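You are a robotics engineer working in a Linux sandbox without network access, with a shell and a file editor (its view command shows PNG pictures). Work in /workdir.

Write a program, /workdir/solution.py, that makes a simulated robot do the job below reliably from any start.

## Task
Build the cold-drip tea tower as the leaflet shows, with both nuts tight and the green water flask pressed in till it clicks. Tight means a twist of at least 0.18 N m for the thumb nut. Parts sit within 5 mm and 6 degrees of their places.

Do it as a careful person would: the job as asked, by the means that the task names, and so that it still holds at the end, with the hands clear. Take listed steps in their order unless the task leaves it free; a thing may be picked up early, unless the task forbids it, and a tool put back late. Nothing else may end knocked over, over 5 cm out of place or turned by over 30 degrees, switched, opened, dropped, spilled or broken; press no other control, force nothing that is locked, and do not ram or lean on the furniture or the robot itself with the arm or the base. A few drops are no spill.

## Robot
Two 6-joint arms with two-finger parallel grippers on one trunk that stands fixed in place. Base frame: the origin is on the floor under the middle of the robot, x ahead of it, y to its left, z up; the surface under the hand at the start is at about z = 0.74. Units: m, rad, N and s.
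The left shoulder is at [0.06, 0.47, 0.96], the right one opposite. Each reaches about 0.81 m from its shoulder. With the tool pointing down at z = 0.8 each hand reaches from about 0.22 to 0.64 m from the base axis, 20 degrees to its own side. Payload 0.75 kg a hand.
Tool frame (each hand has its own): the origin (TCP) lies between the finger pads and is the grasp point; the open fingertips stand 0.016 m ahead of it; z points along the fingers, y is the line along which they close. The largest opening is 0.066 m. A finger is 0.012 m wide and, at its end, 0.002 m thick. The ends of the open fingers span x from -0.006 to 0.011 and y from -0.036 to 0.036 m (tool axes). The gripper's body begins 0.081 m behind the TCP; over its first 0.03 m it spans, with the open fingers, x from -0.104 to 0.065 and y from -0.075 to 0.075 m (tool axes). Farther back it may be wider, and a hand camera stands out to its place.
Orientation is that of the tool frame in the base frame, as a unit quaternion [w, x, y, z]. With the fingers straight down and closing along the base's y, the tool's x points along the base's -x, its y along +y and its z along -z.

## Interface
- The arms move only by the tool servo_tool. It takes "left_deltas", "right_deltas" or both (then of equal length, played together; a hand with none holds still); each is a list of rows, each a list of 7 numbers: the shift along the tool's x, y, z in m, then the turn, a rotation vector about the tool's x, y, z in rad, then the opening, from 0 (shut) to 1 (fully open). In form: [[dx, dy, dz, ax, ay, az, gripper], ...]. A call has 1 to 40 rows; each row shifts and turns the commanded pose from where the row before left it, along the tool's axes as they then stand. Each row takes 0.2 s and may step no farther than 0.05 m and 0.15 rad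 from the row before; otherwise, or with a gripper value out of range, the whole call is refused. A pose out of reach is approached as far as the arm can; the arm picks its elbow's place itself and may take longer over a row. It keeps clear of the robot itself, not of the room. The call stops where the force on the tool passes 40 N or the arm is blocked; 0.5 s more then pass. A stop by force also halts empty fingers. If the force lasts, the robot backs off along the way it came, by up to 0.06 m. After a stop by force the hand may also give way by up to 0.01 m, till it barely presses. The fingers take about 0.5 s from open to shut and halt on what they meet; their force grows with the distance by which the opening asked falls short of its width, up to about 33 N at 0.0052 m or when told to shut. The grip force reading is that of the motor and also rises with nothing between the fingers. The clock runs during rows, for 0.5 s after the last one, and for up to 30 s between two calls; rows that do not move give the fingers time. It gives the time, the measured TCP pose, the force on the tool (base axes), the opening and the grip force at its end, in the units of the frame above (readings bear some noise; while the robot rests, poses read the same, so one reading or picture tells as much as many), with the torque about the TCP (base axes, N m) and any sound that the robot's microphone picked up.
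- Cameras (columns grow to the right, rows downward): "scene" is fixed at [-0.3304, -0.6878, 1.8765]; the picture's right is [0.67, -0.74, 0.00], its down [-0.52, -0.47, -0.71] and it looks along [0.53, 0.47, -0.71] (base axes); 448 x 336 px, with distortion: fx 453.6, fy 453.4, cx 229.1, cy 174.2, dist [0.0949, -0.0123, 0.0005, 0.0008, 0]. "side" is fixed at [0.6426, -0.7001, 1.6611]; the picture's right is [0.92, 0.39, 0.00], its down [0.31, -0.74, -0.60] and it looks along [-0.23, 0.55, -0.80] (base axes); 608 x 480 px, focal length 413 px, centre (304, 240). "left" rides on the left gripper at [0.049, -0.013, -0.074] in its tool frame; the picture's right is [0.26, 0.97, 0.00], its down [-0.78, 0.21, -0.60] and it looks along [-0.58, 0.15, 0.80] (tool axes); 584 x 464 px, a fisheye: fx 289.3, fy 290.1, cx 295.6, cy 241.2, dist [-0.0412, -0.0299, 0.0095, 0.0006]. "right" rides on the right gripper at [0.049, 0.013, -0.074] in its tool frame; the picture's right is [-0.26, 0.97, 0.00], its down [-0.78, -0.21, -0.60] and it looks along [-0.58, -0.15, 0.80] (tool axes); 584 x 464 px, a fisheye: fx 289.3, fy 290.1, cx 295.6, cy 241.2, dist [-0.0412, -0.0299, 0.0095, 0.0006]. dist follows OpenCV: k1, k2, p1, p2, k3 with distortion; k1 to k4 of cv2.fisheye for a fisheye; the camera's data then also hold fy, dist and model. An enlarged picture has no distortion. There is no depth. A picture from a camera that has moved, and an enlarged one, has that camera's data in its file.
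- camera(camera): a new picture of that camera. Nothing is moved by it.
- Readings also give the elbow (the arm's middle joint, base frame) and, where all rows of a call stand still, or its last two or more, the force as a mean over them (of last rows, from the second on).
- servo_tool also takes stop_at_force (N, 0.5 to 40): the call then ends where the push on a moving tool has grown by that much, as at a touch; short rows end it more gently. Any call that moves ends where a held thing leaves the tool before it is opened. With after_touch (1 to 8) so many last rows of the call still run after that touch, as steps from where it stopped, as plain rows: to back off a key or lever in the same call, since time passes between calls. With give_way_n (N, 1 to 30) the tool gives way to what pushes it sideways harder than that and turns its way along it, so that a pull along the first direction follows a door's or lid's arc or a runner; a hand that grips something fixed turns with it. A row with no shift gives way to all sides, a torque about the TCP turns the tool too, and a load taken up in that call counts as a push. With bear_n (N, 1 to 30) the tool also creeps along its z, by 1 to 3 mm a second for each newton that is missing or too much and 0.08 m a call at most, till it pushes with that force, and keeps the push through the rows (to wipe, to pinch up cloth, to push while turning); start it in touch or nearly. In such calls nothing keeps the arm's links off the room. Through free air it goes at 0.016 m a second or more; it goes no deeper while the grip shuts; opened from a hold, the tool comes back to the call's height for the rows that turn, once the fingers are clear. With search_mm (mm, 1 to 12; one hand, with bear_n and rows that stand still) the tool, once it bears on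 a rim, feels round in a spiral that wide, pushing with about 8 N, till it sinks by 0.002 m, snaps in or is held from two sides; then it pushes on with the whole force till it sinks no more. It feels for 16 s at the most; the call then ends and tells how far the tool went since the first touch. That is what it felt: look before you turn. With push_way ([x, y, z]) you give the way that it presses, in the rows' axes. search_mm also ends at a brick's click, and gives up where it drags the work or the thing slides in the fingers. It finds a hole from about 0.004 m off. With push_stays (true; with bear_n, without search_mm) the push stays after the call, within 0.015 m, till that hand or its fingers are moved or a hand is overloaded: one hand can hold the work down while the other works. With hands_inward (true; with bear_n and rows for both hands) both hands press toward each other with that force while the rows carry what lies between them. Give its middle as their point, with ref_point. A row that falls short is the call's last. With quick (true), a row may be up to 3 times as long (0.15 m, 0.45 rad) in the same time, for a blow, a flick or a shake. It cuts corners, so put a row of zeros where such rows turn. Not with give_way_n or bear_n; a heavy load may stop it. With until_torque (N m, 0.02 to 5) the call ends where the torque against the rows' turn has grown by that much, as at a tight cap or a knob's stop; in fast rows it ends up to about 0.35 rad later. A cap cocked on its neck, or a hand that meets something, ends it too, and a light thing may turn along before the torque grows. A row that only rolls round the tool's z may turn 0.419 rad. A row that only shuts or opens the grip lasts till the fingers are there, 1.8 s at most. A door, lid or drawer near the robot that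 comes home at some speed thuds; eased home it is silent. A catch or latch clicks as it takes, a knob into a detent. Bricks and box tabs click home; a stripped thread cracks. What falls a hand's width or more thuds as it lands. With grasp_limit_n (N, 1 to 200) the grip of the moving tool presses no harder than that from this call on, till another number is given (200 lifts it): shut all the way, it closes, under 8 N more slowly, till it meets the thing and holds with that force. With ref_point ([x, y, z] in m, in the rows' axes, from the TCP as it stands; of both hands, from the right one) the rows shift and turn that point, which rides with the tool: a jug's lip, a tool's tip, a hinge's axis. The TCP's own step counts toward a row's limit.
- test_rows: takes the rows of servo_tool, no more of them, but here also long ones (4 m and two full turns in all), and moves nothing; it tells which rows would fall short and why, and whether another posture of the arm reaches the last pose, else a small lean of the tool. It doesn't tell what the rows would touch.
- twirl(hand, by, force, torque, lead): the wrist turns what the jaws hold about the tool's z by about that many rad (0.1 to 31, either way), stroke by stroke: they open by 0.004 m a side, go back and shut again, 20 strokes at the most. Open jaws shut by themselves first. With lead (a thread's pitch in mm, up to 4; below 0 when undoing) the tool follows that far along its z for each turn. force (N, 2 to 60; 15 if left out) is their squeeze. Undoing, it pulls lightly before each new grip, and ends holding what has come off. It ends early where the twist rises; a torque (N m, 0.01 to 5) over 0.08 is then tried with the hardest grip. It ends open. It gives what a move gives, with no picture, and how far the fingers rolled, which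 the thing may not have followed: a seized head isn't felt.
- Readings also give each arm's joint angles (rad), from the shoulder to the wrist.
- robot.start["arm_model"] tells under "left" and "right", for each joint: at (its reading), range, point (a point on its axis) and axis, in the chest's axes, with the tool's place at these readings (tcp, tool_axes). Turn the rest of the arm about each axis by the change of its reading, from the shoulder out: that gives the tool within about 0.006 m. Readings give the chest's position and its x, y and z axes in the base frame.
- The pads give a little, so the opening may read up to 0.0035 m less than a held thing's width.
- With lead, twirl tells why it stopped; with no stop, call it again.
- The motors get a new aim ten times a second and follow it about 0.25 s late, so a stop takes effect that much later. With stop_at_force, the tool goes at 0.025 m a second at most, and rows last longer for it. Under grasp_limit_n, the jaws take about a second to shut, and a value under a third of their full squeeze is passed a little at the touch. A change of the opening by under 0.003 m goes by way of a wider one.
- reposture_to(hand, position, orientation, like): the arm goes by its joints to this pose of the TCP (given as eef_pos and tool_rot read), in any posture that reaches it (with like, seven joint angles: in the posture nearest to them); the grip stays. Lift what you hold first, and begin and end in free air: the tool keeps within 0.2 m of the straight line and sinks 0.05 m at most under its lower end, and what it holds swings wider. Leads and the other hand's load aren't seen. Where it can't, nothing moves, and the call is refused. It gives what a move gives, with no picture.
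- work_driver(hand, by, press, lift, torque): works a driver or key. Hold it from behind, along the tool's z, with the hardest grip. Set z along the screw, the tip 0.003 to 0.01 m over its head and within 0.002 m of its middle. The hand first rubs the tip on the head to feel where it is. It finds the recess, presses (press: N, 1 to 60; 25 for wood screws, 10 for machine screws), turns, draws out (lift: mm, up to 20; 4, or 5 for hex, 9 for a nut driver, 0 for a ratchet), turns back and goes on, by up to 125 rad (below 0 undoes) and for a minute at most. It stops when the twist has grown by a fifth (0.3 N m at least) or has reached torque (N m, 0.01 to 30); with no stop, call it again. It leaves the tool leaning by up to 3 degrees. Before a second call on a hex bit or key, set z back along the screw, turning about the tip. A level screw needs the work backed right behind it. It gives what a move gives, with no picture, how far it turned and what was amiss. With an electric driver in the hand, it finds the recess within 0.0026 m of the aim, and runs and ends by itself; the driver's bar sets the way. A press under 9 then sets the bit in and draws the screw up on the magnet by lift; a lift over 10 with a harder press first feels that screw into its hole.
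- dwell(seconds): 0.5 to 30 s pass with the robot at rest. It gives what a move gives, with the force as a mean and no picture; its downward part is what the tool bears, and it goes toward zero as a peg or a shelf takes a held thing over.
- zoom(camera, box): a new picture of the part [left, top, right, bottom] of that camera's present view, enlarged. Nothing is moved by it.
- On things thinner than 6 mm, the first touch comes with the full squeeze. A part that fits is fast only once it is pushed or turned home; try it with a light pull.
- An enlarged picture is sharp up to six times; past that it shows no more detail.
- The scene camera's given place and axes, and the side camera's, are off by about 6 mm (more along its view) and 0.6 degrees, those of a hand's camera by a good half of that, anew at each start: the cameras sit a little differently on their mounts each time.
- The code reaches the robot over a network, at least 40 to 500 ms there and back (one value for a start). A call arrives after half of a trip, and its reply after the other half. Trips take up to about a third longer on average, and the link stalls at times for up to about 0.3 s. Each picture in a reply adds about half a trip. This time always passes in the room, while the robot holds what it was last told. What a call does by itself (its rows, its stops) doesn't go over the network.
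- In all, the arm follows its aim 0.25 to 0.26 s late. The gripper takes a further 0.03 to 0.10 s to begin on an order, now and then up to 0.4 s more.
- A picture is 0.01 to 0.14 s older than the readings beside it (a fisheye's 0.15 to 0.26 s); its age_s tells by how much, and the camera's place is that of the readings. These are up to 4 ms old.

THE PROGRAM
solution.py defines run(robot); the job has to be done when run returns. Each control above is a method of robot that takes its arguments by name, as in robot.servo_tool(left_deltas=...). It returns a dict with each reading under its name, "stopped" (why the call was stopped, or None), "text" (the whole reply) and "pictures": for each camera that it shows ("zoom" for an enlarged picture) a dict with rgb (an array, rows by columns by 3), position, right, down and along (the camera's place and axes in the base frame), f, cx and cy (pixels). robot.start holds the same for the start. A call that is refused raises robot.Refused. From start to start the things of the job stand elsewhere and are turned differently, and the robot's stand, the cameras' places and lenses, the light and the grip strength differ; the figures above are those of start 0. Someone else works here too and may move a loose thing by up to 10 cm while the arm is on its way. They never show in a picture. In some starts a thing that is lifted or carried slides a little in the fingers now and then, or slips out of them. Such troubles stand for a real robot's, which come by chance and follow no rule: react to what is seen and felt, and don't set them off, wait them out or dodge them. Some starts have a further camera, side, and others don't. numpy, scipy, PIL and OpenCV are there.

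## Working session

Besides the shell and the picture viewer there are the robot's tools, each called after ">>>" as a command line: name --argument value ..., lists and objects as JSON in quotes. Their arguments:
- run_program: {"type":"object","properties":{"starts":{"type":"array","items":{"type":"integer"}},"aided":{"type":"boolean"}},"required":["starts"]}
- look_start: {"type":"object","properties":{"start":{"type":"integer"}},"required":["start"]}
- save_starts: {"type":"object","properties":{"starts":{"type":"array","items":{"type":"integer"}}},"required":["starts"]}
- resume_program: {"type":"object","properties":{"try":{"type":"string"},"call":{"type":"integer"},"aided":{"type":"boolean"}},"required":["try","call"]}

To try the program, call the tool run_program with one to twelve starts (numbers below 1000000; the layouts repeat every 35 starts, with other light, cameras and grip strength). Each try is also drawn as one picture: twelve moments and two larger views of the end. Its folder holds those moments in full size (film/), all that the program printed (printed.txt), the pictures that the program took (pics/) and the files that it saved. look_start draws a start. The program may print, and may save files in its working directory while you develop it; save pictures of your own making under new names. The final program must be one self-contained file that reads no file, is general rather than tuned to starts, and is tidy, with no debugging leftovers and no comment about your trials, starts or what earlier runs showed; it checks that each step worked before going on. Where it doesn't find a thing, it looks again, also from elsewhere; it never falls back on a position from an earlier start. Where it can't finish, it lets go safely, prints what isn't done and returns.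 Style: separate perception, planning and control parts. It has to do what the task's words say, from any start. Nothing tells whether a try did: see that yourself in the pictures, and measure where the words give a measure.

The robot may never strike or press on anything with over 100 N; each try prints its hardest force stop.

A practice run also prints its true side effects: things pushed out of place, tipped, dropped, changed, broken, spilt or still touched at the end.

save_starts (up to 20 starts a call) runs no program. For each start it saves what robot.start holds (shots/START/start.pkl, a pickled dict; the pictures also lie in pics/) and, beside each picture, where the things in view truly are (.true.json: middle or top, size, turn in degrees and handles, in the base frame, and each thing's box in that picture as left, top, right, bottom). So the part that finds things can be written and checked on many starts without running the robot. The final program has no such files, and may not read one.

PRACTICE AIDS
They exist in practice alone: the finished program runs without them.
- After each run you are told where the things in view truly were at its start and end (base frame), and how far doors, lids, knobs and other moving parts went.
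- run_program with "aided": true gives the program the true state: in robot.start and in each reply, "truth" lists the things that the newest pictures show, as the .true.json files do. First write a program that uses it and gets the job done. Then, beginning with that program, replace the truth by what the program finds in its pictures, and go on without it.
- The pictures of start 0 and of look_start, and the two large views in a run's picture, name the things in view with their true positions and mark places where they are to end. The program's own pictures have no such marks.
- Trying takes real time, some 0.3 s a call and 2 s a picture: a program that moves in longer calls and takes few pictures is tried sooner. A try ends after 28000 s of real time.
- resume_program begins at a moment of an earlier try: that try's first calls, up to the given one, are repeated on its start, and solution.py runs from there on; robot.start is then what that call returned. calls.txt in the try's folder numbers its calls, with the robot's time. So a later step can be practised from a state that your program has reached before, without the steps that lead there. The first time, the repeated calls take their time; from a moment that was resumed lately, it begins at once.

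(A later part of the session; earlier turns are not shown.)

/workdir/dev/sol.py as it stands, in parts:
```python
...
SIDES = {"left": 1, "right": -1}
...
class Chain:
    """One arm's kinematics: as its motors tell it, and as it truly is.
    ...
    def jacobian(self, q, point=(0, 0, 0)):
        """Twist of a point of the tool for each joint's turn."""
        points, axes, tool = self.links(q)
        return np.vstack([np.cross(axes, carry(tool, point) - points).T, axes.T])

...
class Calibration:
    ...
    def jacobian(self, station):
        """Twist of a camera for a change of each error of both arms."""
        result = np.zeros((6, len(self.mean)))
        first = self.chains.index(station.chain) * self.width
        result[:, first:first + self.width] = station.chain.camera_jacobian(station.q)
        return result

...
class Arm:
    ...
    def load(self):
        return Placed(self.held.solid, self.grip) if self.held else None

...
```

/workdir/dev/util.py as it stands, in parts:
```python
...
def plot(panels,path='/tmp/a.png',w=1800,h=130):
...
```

```bash
cd /workdir; cat src/60_control.py src/65_hands.py
```

```text
# ======================================================================================
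# Control: one arm
# ======================================================================================

class Arm:
    """Moves one arm by its readings.

    The joints are soft and stick: each one sags, and moves only once its command has gained
    a `lead` as large as its friction. Fine moves allow for that and are corrected one by one.
    """

    FRICTION = np.array([2.7, 19, 7.6, 2.6, 4, 3.1]) * 1e-3
    STRAIGHT_WRIST = 0.15

    def __init__(self, robot, side):
        self.robot, self.side = robot, side
        self.signs = np.array([-1, 1, 1, -1, 1, -1]) if side == "left" else np.ones(6)
        start, picture = robot.start, robot.start["pictures"][side]
        self.command = self._pose_read(start)
        mount = inverse(self.command) @ self._camera_read(picture)
        mount[:3, 3] = 0.0485, -0.0129 * SIDES[side], -0.074
        self.picture_offset = picture["position"] - carry(self.command, mount[:3, 3])
        self.chain = Chain(side, (0.06, 0.47 * SIDES[side], 0.96), mount)
        self.sag, self.lead = np.array([0, 25, 5, 0, 2, 0]) * 1e-3, np.zeros(6)
        self.partner, self.adrift, self.heard = None, True, ""
        self.opening, self.held, self.grip, self.held_gap = 1.0, None, None, 0.0
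        self._read(start)

    # ---- readings

    def _pose_read(self, reply):
        rotation = Rotation.from_quat(np.roll(reply[f"{self.side}_tool_rot"], -1))
        return pose(reply[f"{self.side}_eef_pos"], rotation.as_matrix())

    @staticmethod
    def _camera_read(picture):
        axes = np.c_[picture["right"], picture["down"], picture["along"]]
        return pose(picture["position"], Rotation.from_matrix(axes).as_matrix())

    def _read(self, reply):
        """Takes a reply's readings; the tool's position refines the rounded joint angles."""
        q = np.delete(reply[f"{self.side}_joint angles"], 2) * self.signs
        weights = np.repeat([6.0, 0.6], 3)
        slopes = self.chain.jacobian(q) * weights[:, None]
        miss = difference(self._pose_read(reply), self.chain.motor_pose(q)) * weights
        self.q = q + np.linalg.solve(slopes.T @ slopes + np.eye(6), slopes.T @ miss)
        self.gap = reply[f"{self.side}_finger_gap"]
        self.force = np.array(reply.get(f"{self.side}_mean force", reply[f"{self.side}_force"]))
        self.moment = np.array(reply[f"{self.side}_moment"])
        self.heard += "".join(line for line in reply["text"].splitlines() if line.startswith("heard"))
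        if self.held:
            self.held.frame = self.tool @ self.grip

    def _check(self, reply):
        """Takes in a reply for both arms; a stop or a lost part is a setback."""
        trouble = reply["stopped"] or "out of reach" * ("out of reach" in reply["text"])
        for arm in (self, self.partner):
            arm._read(reply)
        if trouble:
            self.command, self.lead = self.chain.motor_pose(self.q), self._stuck(self.sag)
            self.adrift = self.partner.adrift = True
        for arm in (self, self.partner):
            if arm.held and (arm.gap < 0.6 * arm.held_gap or f"{arm.side} hand): the held thing left" in trouble):
                lost, arm.held = arm.held, None
                raise Lost(lost, "slipped out of the fingers")
        if trouble:
            raise Setback(trouble)

    def hold(self, thing):
        """From now on the thing, as it stands, moves with the tool."""
        self.held, self.grip, self.held_gap = thing, inverse(self.tool) @ thing.frame, self.gap

    @property
    def load(self):
        return Placed(self.held.solid, self.grip) if self.held else None

    @property
    def tool(self):
        return self.chain.tool(self.q)

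    @property
    def state(self):
        return self.chain, self.q, self.gap

    def look(self):
        picture = self.robot.camera(camera=self.side)["pictures"][self.side]
        tool = pose(-self.picture_offset) @ self._camera_read(picture) @ inverse(self.chain.mount)
        q = self.chain.motor_joints(tool, self.q[4] < 0)
        self.q = self.q if np.isnan(q).any() else self.q + wrap(q - self.q)
        return View(picture, Station(self.state, self.partner.state))

    def look_closely(self, spots):
        """A whole picture and, if it shows the spots, an enlarged one of them."""
        view = self.look()
        pixels = view.project(spots)
        pixels = pixels[view.shows(pixels, 30)]
        if not len(pixels):
            return [view]
        area = np.r_[pixels.min(0) - 20, pixels.max(0) + 20].astype(int).tolist()
        picture = self.robot.zoom(camera=self.side, box=area)["pictures"]["zoom"]
        return [view, View(picture, view.station)]

    # ---- commands

    def _stuck(self, lead):
        return np.clip(lead, -self.FRICTION, self.FRICTION)

    def send(self, poses, pace=0.03, rest=0, **options):
        """Leads the command through these poses, at most `pace` a row, and then rests."""
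        aims = self.chain.motor_joints(np.array([self.command, *poses]), self.q[4] < 0)
        rows = []
        for goal, change in zip(poses, np.nan_to_num(wrap(np.diff(aims, axis=0)))):
            axes, way = self.command[:3, :3], goal[:3, 3] - self.command[:3, 3]
            swing = turn_of(axes.T @ goal[:3, :3])
            count = int(max(length(way) / pace, length(swing) / min(0.14, 5 * pace))) + 1
            rows += [[*way @ axes @ turn(swing * k / count) / count, *swing / count, self.opening]
                     for k in range(count)]
            self.command, self.lead = goal, self._stuck(self.lead + change)
        rows = np.array(rows + [[0] * 6 + [self.opening]] * rest, float).round(7).tolist()
        for first in range(0, len(rows), 40):
            self._check(self.robot.servo_tool(**{f"{self.side}_deltas": rows[first:first + 40]}, **options))

    def _reposture(self, q):
        goal = self.chain.motor_pose(q)
        orientation = np.roll(Rotation.from_matrix(goal[:3, :3]).as_quat(), 1)
        try:
            reply = self.robot.reposture_to(
                hand=self.side, position=goal[:3, 3].tolist(), orientation=orientation.tolist(),
                like=np.insert(q * self.signs, 2, 0).tolist())
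        except self.robot.Refused as refusal:
            raise Setback(f"the {self.side} arm can't change its posture: {refusal}") from None
        self.command, self.adrift = goal, False
        self._check(reply)

    def travel(self, path, pace=0.04, rest=0):
        """Goes through the postures by the joints; a straight wrist is passed by reposturing."""
        if self.adrift:
            self._reposture(self.q - self.sag)
        aims = []
        for start, end in itertools.pairwise([self.q, *path]):
            lead = self.FRICTION * np.tanh((end - start) / 0.01) - self.sag
            stops = [self.chain.motor_pose(q) for q in np.linspace(start, end, 9)]
            twists = np.array([difference(b, a) for a, b in itertools.pairwise(stops)])
            count = 8.3 * max(length(twists[:, :3]).max() / pace,
                              length(twists[:, 3:]).max() / min(0.14, 5 * pace))
            aims += list(np.linspace(start, end, int(count) + 2)[1:] + lead)
        poses, previous, skipped = [], self.q, False
        for q in np.clip(aims, JOINT_LOW + 0.02, JOINT_HIGH - 0.02):
            if abs(q[4]) < self.STRAIGHT_WRIST:
                skipped = True
                continue
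            if skipped or q[4] * previous[4] < 0:
                self.send(poses, pace)
                self._reposture(q)
                poses = []
            else:
                poses.append(self.chain.motor_pose(q))
            previous, skipped = q, False
        self.send(poses, pace, rest)
        self.sag += np.repeat([0.7, 0.3], 3) * (wrap(self.q - previous) + self.lead - self.sag)

    def set_gap(self, gap, force=200):
        self.opening = float(np.clip(gap / FULL_GAP, 0, 1))
        self.send([], rest=1, grasp_limit_n=force)

    # ---- fine moves

    @property
    def borne(self):
        """The upward force on the tool, judged by its moment about the shoulder."""
        lever = self.tool[:3, 3] - self.chain.shoulder
        return self.force[2] - lever[2] * (self.force[:2] @ lever[:2]) / (lever[:2] @ lever[:2])

    def miss(self, goal, point):
        """The shift of a point of the tool, and the turn, that are left to the goal."""
        return difference(goal @ pose(point), self.tool @ pose(point))

    def _order(self, wanted, point):
        """The twist of the command that should give this twist of a point of the tool.

        Turns of the command are followed coarsely, so it only shifts if that will do.
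        """
        to_joints = np.linalg.inv(self.chain.jacobian(self.q, point))
        to_tool = self.chain.jacobian(self.q + self.chain.zero_errors(), point)
        low, high = np.minimum(self.lead, -0.6 * self.FRICTION), np.maximum(self.lead, 0.6 * self.FRICTION)
        for turning in (wanted[3:].any(), True):
            order = wanted.copy()
            for _ in range(60):
                lead = self.lead + to_joints @ order
                short = wanted - to_tool @ (lead - np.clip(lead, low, high))
                order += 0.6 * np.repeat([1, turning], 3) * short
            if length(short[3:]) < 0.016:
                break
        return order, lead

    def nudge(self, shift, swing=(0, 0, 0), point=(0, 0, 0), pace=0.015, rest=0):
        """Shifts a point of the tool and turns the tool about it; returns how far it went."""
        q, start, base = self.q, carry(self.tool, point), self.chain.base()[:3, :3]
        order, lead = self._order(np.r_[shift @ base, swing @ base], point)
        self.send([nudged(self.command @ pose(point), order) @ inverse(pose(point))], pace, rest)
        if length(shift) < 10 * MM:
            moved = self.q - q
            lead = np.clip(lead - moved, -1.3 * self.FRICTION, 1.3 * self.FRICTION)
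            self.lead = lead + 0.5 * (np.abs(moved) > 0.002) * (np.sign(moved) * self.FRICTION - lead)
        return carry(self.tool, point) - start

    def rise(self, height, rest=0):
        """Lifts the tool straight up, by that much even if it was pressing on something."""
        top = self.tool[2, 3] + height
        self.nudge(UP * 3 * MM)
        for _ in range(3):
            if top - self.tool[2, 3] > 4 * MM:
                self.nudge(UP * (top - self.tool[2, 3]), rest=rest)

    def unload(self):
        """Takes the weight of the arm off what it bears on."""
        for least in (2.5, 5, 5):
            if self.borne > least:
                self.nudge(UP * min(self.borne - 1, 30) * 0.8 * MM)

    def lower(self, goal, point, tolerance=np.inf, turn_tolerance=np.inf, stride=8 * MM, push=3.5):
        """Brings a point of the tool down to where it is at the goal, keeping it plumb above.

        It sinks only while it is about within the tolerances of the plumb line and of the
        goal's turn, and stops where it bears on something with `push`. Returns the height
        that is left.
        """
        ahead = 0
        for attempt in range(16 + int(4 * abs(self.miss(goal, point)[2]) / stride)):
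            miss = self.miss(goal, point)
            aside, left, turned = length(miss[:2]), -miss[2], length(miss[3:])
            easing = 1 + attempt / 16
            askew = turned > turn_tolerance * easing
            if left < 1.2 * MM and aside < tolerance * easing and not askew:
                break
            if ahead > 12 * MM + 1.5 * MM * push or self.borne > push + 2 * (ahead < MM):
                break
            sink = min(left, stride) * (left > 1.2 * MM and aside < 2 * tolerance * easing + left / 8)
            went = self.nudge(np.r_[miss[:2] * (aside > tolerance / 2), -sink], miss[3:] * askew, point)
            ahead = 0 if -went[2] > max(0.6 * sink, 1.2 * MM) else ahead + sink + went[2]
        return -self.miss(goal, point)[2]


# ======================================================================================
# Control: both arms among the parts
# ======================================================================================

PARKED = np.array([0, -0.3, 1.6, 0, 1.5, 0])


def upright(frame):
    """`frame`, turned about its origin the shortest way till its z points up."""
    swing = np.cross(frame[:3, 2], UP)
    return nudged(frame, np.r_[0, 0, 0, unit(swing) * np.arctan2(length(swing), frame[2, 2])])


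class Hands:
    """Takes parts, carries them and sets them down, with the arms clear of each other."""

    def __init__(self, robot):
        self.arms = {side: Arm(robot, side) for side in SIDES}
        for arm, partner in itertools.permutations(self.arms.values()):
            arm.partner = partner
        chains = {side: arm.chain for side, arm in self.arms.items()}
        self.scene = Scene(chains.values())
        self.planner = Planner(self.scene, chains)

    def body(self, arm):
        return arm_pieces(*arm.state)

    def path(self, arm, goal):
        obstacles = self.planner.obstacles(arm.held) + self.body(arm.partner)
        return Clearance(arm.chain, arm.gap, obstacles, arm.load).path(arm.q, goal)

    def park(self, arm):
        if np.abs(arm.q - PARKED).max() > 0.1:
            arm.travel(self.path(arm, PARKED))

    def move(self, arm, goal):
        try:
            path = self.path(arm, goal)
        except Setback:
            self.park(arm.partner)
            path = self.path(arm, goal)
        arm.travel(path, rest=2)

    def make_room(self, arm, postures):
        """Parks the other arm if it is near to where this one is going."""
        clearance = Clearance(arm.chain, FULL_GAP, self.body(arm.partner), arm.load, floor=0)
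        if any(clearance.at(q) < clearance.PLENTY for q in postures):
            self.park(arm.partner)

    def postures(self, stance):
        """The postures that an arm passes as it works in a stance."""
        parts = passes(stance.part, stance.rise, stance.sweep, 0.05)
        return self.arms[stance.side].chain.joints(parts @ stance.grasp.frame, stance.flipped)

    def hover(self, stance):
        """Brings an arm above a stance."""
        arm = self.arms[stance.side]
        self.make_room(arm, self.postures(stance))
        self.move(arm, arm.chain.joints(raised(stance.tool, stance.rise), stance.flipped))
        return arm

    def go_round(self, spots, azimuths, slope):
        """Aims a camera at the spots along each of the azimuths; yields the arm each time."""
        obstacles = self.planner.obstacles()
        for azimuth in azimuths:
            offers = {arm: self.planner.viewpoint(arm.side, arm.gap, spots, obstacles, [azimuth], slope)
                      for arm in self.arms.values()}
            arm = min(offers, key=lambda arm: offers[arm][0])
            if offers[arm][1] is not None:
                self.make_room(arm, [offers[arm][1]])
                self.move(arm, offers[arm][1])
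                yield arm

    def close_on(self, thing, stance, tolerance):
        """Comes down round a part and grips it."""
        arm = self.arms[stance.side]
        if arm.lower(stance.tool, PAD, tolerance, 0.03, stride=12 * MM) > 3 * MM:
            raise Setback(f"the fingers don't get round the {thing.kind.name}")
        arm.set_gap(0, 10 if thing.kind is TEA_BALL else 200)
        if not -5 * MM < arm.gap - stance.grasp.width < 2 * MM:
            raise Setback(f"the fingers missed the {thing.kind.name}")
        aside = arm.tool[:3, 1] * (arm.tool[:3, 1] @ arm.miss(stance.tool, PAD)[:3])
        thing.frame = pose(-aside) @ stance.part
        arm.hold(thing)

    def find_below(self, thing, stance):
        """Goes above a part and looks at it; returns the stance for the part as it lies."""
        arm, planned = self.hover(stance), thing.frame
        if not self.scene.confirm(thing, [arm.look()]):
            raise Lost(thing, "is no longer where it was")
        if length(difference(thing.frame, planned)[3:]) > 0.25:
            raise Lost(thing, "is not turned as it was")
        return stance._replace(part=thing.frame @ inverse(planned) @ stance.part)

    def take(self, thing, stance):
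        arm, stance = self.arms[stance.side], self.find_below(thing, stance)
        arm.opening = opening_for(stance.grasp.width) / FULL_GAP
        arm.lower(raised(stance.tool, stance.rise - 25 * MM), PAD, 2 * MM, 0.02, 25 * MM)
        self.close_on(thing, stance, 1.2 * MM)
        arm.rise(stance.rise)

    def let_go(self, stance):
        arm = self.arms[stance.side]
        arm.unload()
        arm.held = None
        arm.set_gap(opening_for(stance.grasp.width))

    def leave(self, thing, stance):
        """Rises from a part on the table and sees that it lies as it should."""
        arm, thing.frame = self.arms[stance.side], stance.part
        arm.rise(stance.rise, rest=2)
        if not self.scene.confirm(thing, [arm.look()]):
            raise Lost(thing, "isn't where it was left")

    def set_down(self, thing, stance):
        arm = self.hover(stance)
        self.scene.track(thing, [arm.look()], arm.tool @ pose(PAD))
        arm.hold(thing)
        goal = stance.part @ inverse(arm.grip)
        arm.lower(raised(goal, 8 * MM), PAD, 4 * MM, 0.02, 15 * MM)
        arm.lower(raised(goal, -10 * MM), PAD, stride=4 * MM)
        self.let_go(stance)
        self.leave(thing, stance)

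    def tow(self, thing, start, end):
        """Puts the shut fingertips into a hole of a shelf and draws it along the table."""
        arm, tip = self.arms[start.side], PAD + UP * 7 * MM
        way = (end.tool - start.tool)[:3, 3]
        start = self.find_below(thing, start)
        arm.set_gap(0, 10)
        arm.lower(raised(start.tool, 10 * MM), tip, 0.8 * MM, 0.02, 15 * MM)
        arm.lower(start.tool, tip, stride=3 * MM)
        arm.unload()
        for share in np.linspace(0, 1, 2 + int(length(way) / (10 * MM)))[1:]:
            arm.nudge(arm.miss(pose(share * way) @ start.tool, tip)[:3] + UP * max(arm.borne - 3, 0) * MM, point=tip)
        arm.rise(20 * MM)
        arm.opening = 1.0
        self.leave(thing, end)

    def break_off(self, move):
        """Frees the hand in the middle of a move; a part that it carries goes back where it was."""
        arm = self.arms[move.take.side]
        stance = min(move.take, move.put, key=lambda stance: length((stance.tool - arm.tool)[:2, 3]))
        if move.how == "turn" or not arm.held:
            arm.held = None
            arm.set_gap(0 if move.how == "tow" else max(opening_for(stance.grasp.width), arm.gap))
        miss = arm.miss(raised(stance.tool, stance.rise), PAD)
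        if length(miss[:2]) < 60 * MM and miss[2] > 5 * MM:
            arm.rise(miss[2])
        if arm.held:
            self.set_down(move.thing, move.take)
        else:
            arm.set_gap(FULL_GAP)
```

```bash
cd /workdir; cat src/70_job.py
```

```text
# ======================================================================================
# Job: fitting one part
# ======================================================================================

class Fitting:
    """One arm holds a part over its seat and puts it in; the other one watches."""

    SECOND_LOOK = (0.9, -0.9), 0.6  # azimuths, slope

    def __init__(self, hands, step, thing, stance):
        self.hands, self.step, self.thing, self.stance = hands, step, thing, stance
        self.arm, self.depth = hands.arms[stance.side], step.depth * MM
        self.watcher, self.shown = self.arm.partner, False

    def entry(self):
        """Points round the place where the part meets its seat."""
        seat, skin = self.hands.planner.seat(self.step), self.thing.solid.skin
        foot = thinned(skin[skin[:, 2] < 12 * MM], 12 * MM)
        return np.vstack([carry(raised(seat, self.step.depth * MM + up), foot) for up in (3 * MM, 20 * MM)])

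    def take_places(self):
        hands = self.hands
        hands.hover(self.stance)
        sweep = [piece for q in hands.postures(self.stance)
                 for piece in arm_pieces(self.arm.chain, q, FULL_GAP)]
        sight = heading(self.thing.middle - self.arm.chain.camera(self.arm.q)[:3, 3])
        _, posture = hands.planner.viewpoint(
            self.watcher.side, self.watcher.gap, self.entry(),
            hands.planner.obstacles(self.thing) + sweep, [sight - np.pi / 2, sight + np.pi / 2], 0.55)
        if posture is not None:
            hands.move(self.watcher, posture)

    def measure(self, views=None):
        """Measures the part anew; returns how far it is aside of its seat, above it and turned."""
        if views is None:
            self.arm.send([], rest=1)
            views = [self.arm.look()] + self.watcher.look_closely(self.entry())
        pivot = self.arm.tool @ pose(PAD) if self.arm.held else self.thing.frame
        self.shown = self.hands.scene.measure_at_tower(self.thing, views, pivot) > SHOWS
        if self.arm.held:
            self.arm.hold(self.thing)
        return self.offset()

    def offset(self):
        twist = difference(self.thing.frame, self.seat())
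        return length(twist[:2]), twist[2], length(twist[3:])

    def seat(self):
        """Where the part belongs, turned as little as may be from how it is turned now."""
        seat, axes = self.hands.planner.seat(self.step), upright(self.thing.frame)[:3, :3]
        if self.thing.kind.period:
            axes = about_z(wrap(heading(seat[:3, 0]) - heading(axes[:, 0]), self.thing.kind.period)) @ axes
        return pose(seat[:3, 3], axes)

    def goal(self, height):
        return raised(self.seat(), height) @ inverse(self.arm.grip)

    @property
    def foot(self):
        return self.arm.grip[:3, 3]

    def align(self):
        """Brings the part to just above its entry, plumb and upright."""
        for _ in range(4):
            aside, height, turned = self.measure()
            if not self.shown or turned > 0.6:
                raise Setback(f"the {self.thing.kind.name} isn't held as it should be")
            if aside < 1.5 * MM and turned < 0.02 and height < self.depth + 8 * MM:
                return
            if height < self.depth + 3 * MM:
                self.arm.rise(self.depth + 12 * MM - height)
            self.arm.lower(self.goal(self.depth + 5 * MM), self.foot, 0.8 * MM, 0.012)

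    def sink(self):
        """Lowers the part till it bears on something."""
        arm, entered = self.arm, self.depth - 2 * MM
        if self.offset()[1] > self.depth + 1.5 * MM:
            if arm.lower(self.goal(entered), self.foot, 0.4 * MM, stride=2.5 * MM, push=2.5) > 1.2 * MM:
                return
        if self.offset()[1] > 25 * MM and arm.lower(self.goal(entered - 8 * MM), self.foot, stride=3 * MM) < 2 * MM:
            if arm.lower(self.goal(8 * MM), self.foot, 2 * MM, 0.025) > 2 * MM:
                return
        arm.lower(self.goal(-8 * MM), self.foot, stride=3 * MM)

    def is_home(self):
        return self.offset()[1] < 2 * MM

    def insert(self):
        """Puts the part in; where it catches on a rim, eases it toward the middle."""
        self.align()
        for attempt in range(12):
            self.sink()
            aside, height, turned = self.measure()
            if self.is_home():
                return
            if aside > 2.5 * MM or turned > 0.06 or attempt % 4 == 3:
                self.arm.rise(10 * MM)
                self.align()
            else:
                miss = self.arm.miss(self.goal(height), self.foot)
                feel = about_z(2.4 * attempt)[:, 0] * 0.3 * MM
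                self.arm.nudge(miss[:3] + unit(miss[:3] + feel) * 0.7 * MM, miss[3:] * (turned > 0.015), self.foot)
        raise Setback(f"the {self.thing.kind.name} doesn't go in")

    def withdraw(self):
        self.hands.let_go(self.stance)
        if self.thing.kind is POST:
            self.arm.nudge(-self.arm.tool[:3, 2] * 50 * MM)
        else:
            self.arm.rise(Planner.rise_over(self.thing, self.stance.grasp, self.stance.part, 5 * MM))

    def sits(self, views=None):
        self.thing.frame = self.seat()
        aside, height, turned = self.measure(views)
        return self.shown and aside < 3.5 * MM and abs(height) < 2.5 * MM and turned < 0.08

    def check(self):
        """Sees that the part sits in its seat, if need be from elsewhere, and counts it as built."""
        if not self.sits():
            arms = self.hands.go_round(self.entry(), *self.SECOND_LOOK)
            if not self.sits([view for arm in arms for view in arm.look_closely(self.entry())]):
                if self.shown:
                    raise Setback(f"the {self.thing.kind.name} doesn't sit right")
                raise Lost(self.thing, "is not in its seat")
        self.hands.scene.straighten()
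        self.hands.scene.built[self.thing] = self.thing.frame = self.seat()

    def run(self):
        try:
            self.take_places()
            self.insert()
        except Lost:
            if self.offset()[0] > 20 * MM:
                raise
        self.withdraw()
        self.check()


class Dropping(Fitting):
    """The fingers don't fit into the sieve, so the tea ball is let go in its mouth."""

    SECOND_LOOK = (0.0,), 1.4

    def insert(self):
        self.align()
        self.arm.lower(self.goal(0), self.foot, 1 * MM, stride=4 * MM)

    def withdraw(self):
        super().withdraw()
        self.step = self.step._replace(height=4, depth=20)

    def sits(self, views=None):
        super().sits(views)
        return self.shown and self.offset()[1] < 15 * MM


class Pressing(Fitting):
    """The flask is home only once it has clicked."""

    def insert(self):
        self.arm.heard = ""
        super().insert()

    def is_home(self):
        return "snap" in self.arm.heard or "click" in self.arm.heard

    def sink(self):
        super().sink()
        for push in (6, 9, 12, 15):
            if not self.is_home() and self.offset()[1] < self.depth / 2:
                self.arm.lower(self.goal(-8 * MM), self.foot, 3 * MM, stride=3 * MM, push=push)

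    def sits(self, views=None):
        return super().sits(views) and self.is_home()


class Screwing(Fitting):
    """Turns a nut down its stud stroke by stroke, the tilted hand swinging round the stud."""

    PITCH, TRAVEL = 1.25 * MM, 7.5 * MM
    STRIDE, CREEP = np.radians(15), np.radians(4)
    FELT, TIGHT, ENOUGH = 0.09, 0.22, 0.26  # N m

    def __init__(self, hands, step, nut):
        hands.scene.straighten()
        super().__init__(hands, step._replace(height=step.height - self.TRAVEL / MM), nut, hands.planner.turning(nut))
        self.left, self.twist, self.idle = self.TRAVEL, 0.0, []

    def run(self):
        self.take_places()
        self.left = np.clip(self.measure()[1], 0, self.TRAVEL)
        if not self.shown:
            raise Lost(self.thing, "is not on its stud")
        self.arm.set_gap(opening_for(self.stance.grasp.width))
        self.tighten()
        self.arm.rise(self.stance.rise)
        self.check()

    def tighten(self):
        """Turns till two strokes, each with a fresh grip, have found the nut tight."""
        arm, stance, tight = self.arm, self.stance, 0
        self.hands.scene.straighten()
        seat = pose(self.seat()[:3, 3], stance.part[:3, :3])
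        for _ in range(int(60 / stance.sweep)):
            stance = stance._replace(part=raised(seat, self.left))
            self.hands.scene.built[self.thing] = stance.part
            self.hands.close_on(self.thing, stance, 0.7 * MM)
            angle, peak = self.stroke(arm, stance)
            self.hands.let_go(stance)
            tight = tight + 1 if peak > self.TIGHT else tight * (peak > self.FELT)
            if tight == 2:
                return
            self.left = max(self.left - angle / (2 * np.pi) * self.PITCH, 0)
            back = np.array([spun(raised(stance.part, 7 * MM), -left) for left in np.linspace(angle, 0, 5)])
            arm.travel(arm.chain.joints(back @ stance.grasp.frame, stance.flipped), rest=1)
        raise Setback("the nut doesn't get tight")

    def stroke(self, arm, stance):
        """Turns the nut as far as the arm or the nut allows; returns the angle and the most twist."""
        angle = peak = resisted = 0.0
        while angle < stance.sweep - 0.01 and peak < self.ENOUGH and resisted < 0.6:
            stride = min(self.CREEP if self.twist > self.FELT else self.STRIDE, stance.sweep - angle)
            angle, foot = angle + stride, arm.grip[:3, 3]
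            miss = arm.miss(spun(stance.part, -angle) @ inverse(arm.grip), foot)
            arm.nudge(np.r_[miss[:2], np.clip(arm.borne - 1, -2, 2) * 0.3 * MM], miss[3:], foot, pace=0.028)
            self.twist = self.beyond_friction(angle, arm.moment[2])
            peak, resisted = max(peak, self.twist), resisted + stride * (peak > 1.5 * self.FELT)
        return angle, peak

    def beyond_friction(self, angle, moment):
        """A moment, less what the joints' friction gave at this angle while the nut ran freely."""
        if self.left > 3 * self.PITCH and len(self.idle) < 24 and moment < 0.5:
            self.idle.append((angle, moment))
        angles, moments = np.transpose(self.idle or [(0, 0)])
        twist = moment - np.average(moments, weights=np.exp(-np.abs(angles - angle) / 0.15))
        if abs(twist) < 0.06:
            self.idle.append((angle, moment))
        return twist


# ======================================================================================
# Job: the whole tower
# ======================================================================================

SURVEY = (
    (0.36, 0.40, 1.00, 0.2, -0.2, 0.6), (0.52, 0.35, 1.01, -0.3, -0.2, 0.5),
    (0.51, 0.50, 1.05, -0.7, 0, 0.8), (0.52, 0.49, 1.05, -1.3, -0.2, -0.1),
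    (0.52, 0.22, 0.96, -1.5, -0.1, 0.6), (0.48, 0.15, 0.97, -1.5, 0.9, 0.2),
    (0.54, 0.04, 0.97, -0.2, 0.6, 0.6), (0.46, 0.03, 1.00, -0.4, 0.7, -0.9),
    (0.39, 0.13, 0.96, -1.6, -0.2, -0.8), (0.46, 0.18, 0.99, 0.7, -0.6, 0.9),
    (0.31, 0.21, 1.03, -0.4, 1.0, 0.5), (0.49, 0.47, 1.01, -0.6, 0.9, -0.7))


class Job:
    """Works through the steps; after a setback it frees the hands, looks again and goes on."""

    PATIENCE = 8

    def __init__(self, robot):
        self.hands = Hands(robot)
        self.scene, self.planner = self.hands.scene, self.hands.planner
        self.surveys = self.done = 0
        self.move = self.lost = None

    # ---- looking

    def survey(self):
        """Pictures of the whole table from both hands, from other places each time."""
        views, random = [], np.random.default_rng(self.surveys)
        stops = SURVEY + random.normal(0, [0.015, 0.04, 0, 0.4, 0.15, 0.4], np.shape(SURVEY)) * (self.surveys > 0)
        self.surveys += 1
        for side, arm in self.hands.arms.items():
            self.hands.park(arm.partner)
            clearance, mirror = Clearance(arm.chain, arm.gap, self.planner.obstacles()), SIDES[side]
            for x, y, z, azimuth, tilt, roll in stops:
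                q = arm.chain.motor_joints(pose((x, mirror * y, z), aimed(mirror * azimuth, tilt, mirror * roll)))
                if strain(q) < np.inf and clearance.at(q) > 20 * MM:
                    self.hands.move(arm, q)
                    views.append(arm.look())
        return views

    def take_stock(self):
        while self.scene.missing() and self.surveys < 3:
            self.scene.take_stock(self.survey())
        if not self.scene.all_of(PLINTH):
            self.look_for(PLINTH)
        self.scene.built = {plinth: plinth.frame for plinth in self.scene.all_of(PLINTH)}

    def look_for(self, kind):
        self.scene.search(self.survey(), *TABLE_AREA, fallen=True)
        if not self.scene.loose(kind):
            raise Setback(f"the {kind.name} is nowhere to be seen")

    def look_round(self, place):
        """Looks for missing parts near a place on the table."""
        spots = circle(0.1, TABLE_Z + 20 * MM, 0.03, place)[0]
        views = [arm.look() for arm in self.hands.go_round(spots, np.arange(5) * 2 * np.pi / 5, 1.05)]
        self.scene.search(views, place - 0.25, place + 0.25, fallen=True)

    # ---- setbacks

    def persist(self, task, *arguments):
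        for _ in range(self.PATIENCE):
            try:
                self.recover()
                return task(*arguments)
            except Setback as setback:
                print(f"Setback: {setback}")
                if isinstance(setback, Lost):
                    self.lost = setback.thing
                elif self.move:
                    self.planner.shun(self.move.take)
        raise Setback("too many setbacks")

    def recover(self):
        self.scene.straighten()
        if self.move:
            self.hands.break_off(self.move)
            self.move = None
        if self.lost:
            lost, self.lost = self.lost, None
            self.scene.forget(lost)
            self.look_round(lost.middle[:2])

    # ---- building

    def make(self, move, step=None):
        self.move = move
        if move.how == "tow":
            self.hands.tow(move.thing, move.take, move.put)
        else:
            self.hands.take(move.thing, move.take)
            if move.how == "set down":
                self.hands.set_down(move.thing, move.put)
            else:
                fitting = {TEA_BALL: Dropping, FLASK: Pressing}.get(step.kind, Fitting)
                fitting(self.hands, step, move.thing, move.put).run()
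        self.move = None

    def clear_site(self):
        """Fetches the parts that could not be reached past the tower later."""
        for thing in dict.fromkeys(self.planner.hemmed_in()):
            if move := self.planner.aside(thing):
                self.make(move)

    def do(self, step):
        for _ in range(self.PATIENCE):
            if len(self.scene.built) > self.done + 1:
                break
            if not self.scene.loose(step.kind):
                self.look_for(step.kind)
            self.make(self.planner.next_move(step), step)
        else:
            raise Setback(f"the {step.kind.name} gets no nearer to its seat")
        if step.kind is NUT:
            screwing = Screwing(self.hands, step, list(self.scene.built)[-1])
            self.move = Move(0, "turn", screwing.thing, screwing.stance, screwing.stance)
            screwing.run()
            self.move = None

    def clear_hands(self):
        for arm in self.hands.arms.values():
            self.hands.move(arm, PARKED)

    def run(self):
        with contextlib.suppress(Setback):
            self.persist(self.take_stock)
            self.persist(self.clear_site)
            for step in STEPS[self.done:]:
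                self.persist(self.do, step)
                self.done += 1
        self.lost = None
        with contextlib.suppress(Setback):
            self.persist(self.clear_hands)
        left = [step.kind.name for step in STEPS[self.done:]]
        print("Not done: " + ", ".join(left) if left else "The tower is built.")


def run(robot):
    Job(robot).run()
```

```bash
cd /workdir; cat solution.py; cat dev/util.py | head -60; cat dev/show.py; cat dev/ed.py
```

```text
import sys; sys.path.insert(0,'/workdir/dev')
import hooks
from hooks import *
def body(job):
    H=job.hands;out=[]
    for side,arm in H.arms.items():
        H.park(arm.partner);m=SIDES[side]
        for k,(q2,q3,q5) in enumerate([(-.1,1.9,1.2),(.5,1.6,.6),(.95,.85,.5),(.5,.8,1.)]):
            q=np.array([-m*1.05,q2,q3,0,q5,0]);H.move(arm,q);c=arm.chain.motor_joints(arm.command)
            for s in [.5,1,.75,.5,.25,0,-.25,-.5,-.75,-1,-.75,-.5,-.25,0,.25,.5,.75,1]:
                d=c+s*np.array([.012,.06,-.05,0,-.01,0])
                arm.send([arm.chain.motor_pose(d)],.015);out.append((side,k,d,arm.q.copy(),arm.force,arm.moment))
    pickle.dump(out,open('out.pkl','wb'))
def run(robot): hooks.run(robot,None,body)
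import numpy as np, cv2
def sheet(ims,cols,path='/tmp/a.png',size=None,labels=None):
    if size: ims=[cv2.resize(i,(size,int(size*i.shape[0]/i.shape[1])),interpolation=cv2.INTER_AREA) for i in ims]
    h=max(i.shape[0] for i in ims);w=max(i.shape[1] for i in ims);rows=-(-len(ims)//cols)
    W=np.zeros((rows*h,cols*w,3),np.uint8)
    for k,i in enumerate(ims):
        y,x=k//cols*h,k%cols*w
        W[y:y+i.shape[0],x:x+i.shape[1]]=i if i.ndim==3 else i[...,None]
        if labels: cv2.putText(W,str(labels[k]),(x+3,y+14),0,.45,(255,255,0),1)
    cv2.imwrite(path,W[...,::-1])
def plot(panels,path='/tmp/a.png',w=1800,h=130):
    ims=[]
    for name,series in panels:
        im=np.full((h,w,3),255,np.uint8);lo=min(np.nanmin(s) for s in series);hi=max(np.nanmax(s) for s in series)+1e-9
        Y=lambda v:h-4-(np.asarray(v)-lo)/(hi-lo)*(h-8)
        cv2.line(im,(0,int(Y(0))),(w,int(Y(0))),(200,200,200));im[-1]=0
        for s,c in zip(series,[(0,0,0),(0,0,255),(0,160,0),(255,0,0),(200,0,200),(0,160,200)]):
            cv2.polylines(im,[np.int32(np.c_[np.linspace(0,w-1,len(s)),Y(s)]*8)],False,c,1,cv2.LINE_AA,3)
        cv2.putText(im,f'{name} {lo:.3g}..{hi:.3g}',(3,12),0,.45,(120,0,0));ims.append(im)
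    cv2.imwrite(path,np.vstack(ims))
"show.py run call [call..]: refits and draws recorded measurements"
from hooks import *
import glob
def refit(path):
    d,job,views=load(path);sc=job.scene
    if 'tower' in path: th=sc.things[d['thing']];r=sc.measure_at_tower(th,views,*d.get('args',()),**d.get('kw',{}));show=list(dict.fromkeys([th]+list(sc.built)))
    else:
        th=Thing({k.name:k for k in STOCK}[d['thing'][0]],d['thing'][1]);sc.things=[t for t in sc.things if not(t.kind is th.kind and np.allclose(t.frame,th.frame))];r=sc.confirm(th,views);show=[th]+sc.things
    return d,job,views,th,r,show
if __name__=='__main__':
  ims=[];lab=[];raw='raw' in sys.argv;size=600 if 'big' in sys.argv else 460
  for c in [a for a in sys.argv[2:] if a.isdigit()]:
    path=glob.glob(f'/workdir/runs/{sys.argv[1]}/m/{int(c):04d}*')[0]
    d,job,views,th,r,show=refit(path)
    if len(views)==3 and 'all' not in sys.argv: views=views[::2]
    if 'zoom' in sys.argv: views=views[-1:]
    for v in views: ims.append(draw.overlay(v,show,job.scene.things,None if 'full' in sys.argv else carry(th.frame,th.solid.skin),size,30,raw));lab.append(f'{c} {short(th)} {float(r):.2f}')
  util.sheet(ims,min(len(ims),3 if size==600 else 4),labels=lab)
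def sub(path, old, new, count=1):
    import glob
    path=glob.glob(f'/workdir/src/{path}*')[0] if path.isdigit() else path
    s=open(path).read(); assert s.count(old)>=1, (path, old); assert count!=1 or s.count(old)==1, ('many',path,old)
    open(path,'w').write(s.replace(old,new))
def between(path, start, end, new):
    "replaces from start up to (not including) end; end None = end of file"
    import glob
    path=glob.glob(f'/workdir/src/{path}*')[0] if path.isdigit() else path
    s=open(path).read(); assert s.count(start)==1,(start,s.count(start)); i=s.index(start); j=len(s) if end is None else s.index(end,i+1)
    open(path,'w').write(s[:i]+new+s[j:])
```

```bash
cd /workdir; cat > /tmp/f.py <<'E'
import pickle,numpy as np
np.set_printoptions(precision=1,suppress=True,linewidth=220)
for s in (14,6,12,1):
    D=pickle.load(open(f'runs/025_start{s}/out.pkl','rb'))
    for side in ('left','right'):
        for k in range(4):
            d=[x for x in D if x[0]==side and x[1]==k]
            if not d: continue
            c=np.array([x[2] for x in d]);q=np.array([x[3] for x in d])
            e=(q-c)*1e3
            print(s,side,k,'half-range',(e.max(0)-e.min(0))/2,'mid',(e.max(0)+e.min(0))/2)
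E
./p /tmp/f.py
```

```text
14 left 0 half-range [ 4.5 17.6  9.8  0.6  3.9  4.3] mid [ 0.7 14.5  5.9  2.   3.   1.1]
14 left 1 half-range [ 4.  24.6 11.5  5.9  9.3  7.6] mid [ 0.5 25.9  4.2  2.4  4.5 -0.8]
14 left 2 half-range [ 3.6 27.9 16.4  7.9  7.8  8.7] mid [-0.3 33.3  5.  -3.2  5.5  2.7]
14 left 3 half-range [ 4.5 27.  18.6  5.7  6.7  4.5] mid [ 1.6 31.9 -2.8 -0.8 12.5  2.7]
14 right 0 half-range [ 5.6 19.7 12.4  0.8  4.7  3.6] mid [ 1.5 17.   7.2 -1.5 -0.5  1.3]
14 right 1 half-range [ 4.1 25.7 15.1  7.9  9.8  9.1] mid [-0.3 24.   6.9 -1.   3.2  0.2]
14 right 2 half-range [ 3.8 29.4 15.3  6.8  9.5  6. ] mid [-0.1 29.3 13.2  0.5 -0.  -0.2]
14 right 3 half-range [ 4.  26.1 16.4  3.5  8.   3.5] mid [-0.  29.3  1.7  0.4  4.2  0.5]
6 left 0 half-range [ 5.5 19.7 15.8  3.9  5.6  5.6] mid [-0.7 16.9  8.   0.4  1.8  0.4]
6 left 1 half-range [ 5.3 24.  11.5  6.9  5.9  6.8] mid [-0.3 25.2  7.9 -1.8  1.2  1.1]
6 left 2 half-range [ 3.  30.  16.1 11.5  7.8 12.1] mid [ 1.  31.5 11.3 -4.1 -0.1  3. ]
6 left 3 half-range [ 5.  26.2 15.9  4.   7.5  4.3] mid [ 0.2 24.7 11.5 -1.   2.2  2.9]
6 right 0 half-range [ 7.5 18.8 14.   3.5  7.8  4.9] mid [-1.5 12.5 11.5 -1.  -2.6 -0.6]
6 right 1 half-range [ 3.6 22.1 12.6  9.5  6.6 11. ] mid [ 0.1 23.7  9.7  0.8  0.9  1.5]
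6 right 2 half-range [ 3.8 24.4 10.6  9.4  7.2 10.6] mid [ 0.7 29.  14.7 -0.3  0.2 -0.2]
6 right 3 half-range [ 3.6 26.4 19.7  6.1  9.7  4.3] mid [ 1.3 17.3 27.1 -1.3 -7.1 -0.8]
12 left 0 half-range [ 4.2 17.8  9.3  2.7  5.3  4.5] mid [ 1.8 17.2  4.4  0.   3.1  1.4]
12 left 1 half-range [ 3.7 23.4 12.2  6.1  5.8  8.4] mid [ 0.7 24.1  7.7 -3.7  2.1  3.2]
12 left 2 half-range [ 3.6 26.1 10.6 11.1  9.7 11.5] mid [-0.7 33.5  6.1 -2.3  6.7  1.7]
12 left 3 half-range [ 3.6 24.9  9.8  5.9  8.4  3.7] mid [ 0.4 28.9  4.1 -0.6  1.3  0.9]
12 right 0 half-range [ 3.7 15.5 10.   2.7  7.4  5.2] mid [-1.7 15.6  5.   1.5  3.8 -3.9]
12 right 1 half-range [ 3.  21.5 12.8  8.1  6.2 10.6] mid [-0.6 23.9  5.5  0.6  1.7 -3.2]
12 right 2 half-range [ 2.9 26.1 15.1  9.9  5.5  8.5] mid [-0.5 32.5  6.1 -0.7  4.8 -1.1]
12 right 3 half-range [ 3.  21.8 11.6  5.2  7.1  3.6] mid [-0.1 28.6  1.   0.1  8.9 -2.1]
1 left 0 half-range [ 5.5 16.8 11.9  1.5  5.2  4.7] mid [ 0.5 13.7  7.2 -1.2  0.3  1.9]
1 left 1 half-range [ 4.3 23.3 13.3  5.   5.5  7. ] mid [ 0.7 23.1  7.4 -0.4  2.2  1.8]
1 left 2 half-range [ 3.8 26.8 14.6  9.2  5.7  8.5] mid [-0.3 32.6  3.7  0.3  7.   0.2]
1 left 3 half-range [ 4.  26.1 17.6  4.7  9.2  3.3] mid [-0.5 23.9 10.2  0.   4.5  1.4]
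1 right 0 half-range [ 5.8 18.5 13.8  3.6  4.1  5.8] mid [ 1.2 16.   5.3 -0.   3.5  1.6]
1 right 1 half-range [ 4.  22.2 13.1  8.5  8.4 11.7] mid [-1.4 21.2  9.1  3.2  2.8 -1.8]
1 right 2 half-range [ 4.  27.9 16.5 10.4  6.2 11.1] mid [-1.2 30.4 10.6 -1.5  1.4  0.2]
1 right 3 half-range [ 2.7 23.4 12.2  7.   9.8  6. ] mid [-0.4 26.8  6.1  0.8  8.2  1.2]
```

```bash
cd /workdir; cat > /tmp/f.py <<'E'
import pickle,numpy as np,util
from sol import *
np.set_printoptions(precision=1,suppress=True,linewidth=220)
P=[]
for s in (14,12):
    D=pickle.load(open(f'runs/025_start{s}/out.pkl','rb'))
    c=np.array([x[2] for x in D]);q=np.array([x[3] for x in D]);e=(q-c)*1e3
    tau=np.array([Chain(x[0],(0.06,.47*SIDES[x[0]],.96),None).jacobian(x[3]).T@np.r_[x[4],x[5]] for x in D])
    dc=np.clip(np.diff(c,axis=0,prepend=c[:1])*1e3,-35,35)
    P+=[(f'{s} e1 / tau1*10',[e[:,0],tau[:,0]*10,dc[:,0]]),(f'{s} e2',[e[:,1],tau[:,1]*10,dc[:,1]]),(f'{s} e3',[e[:,2],tau[:,2]*10,dc[:,2]]),(f'{s} e5',[e[:,4],tau[:,4]*100,dc[:,4]])]
util.plot(P,h=150)
E
./p /tmp/f.py
```

```text
(no output)
```

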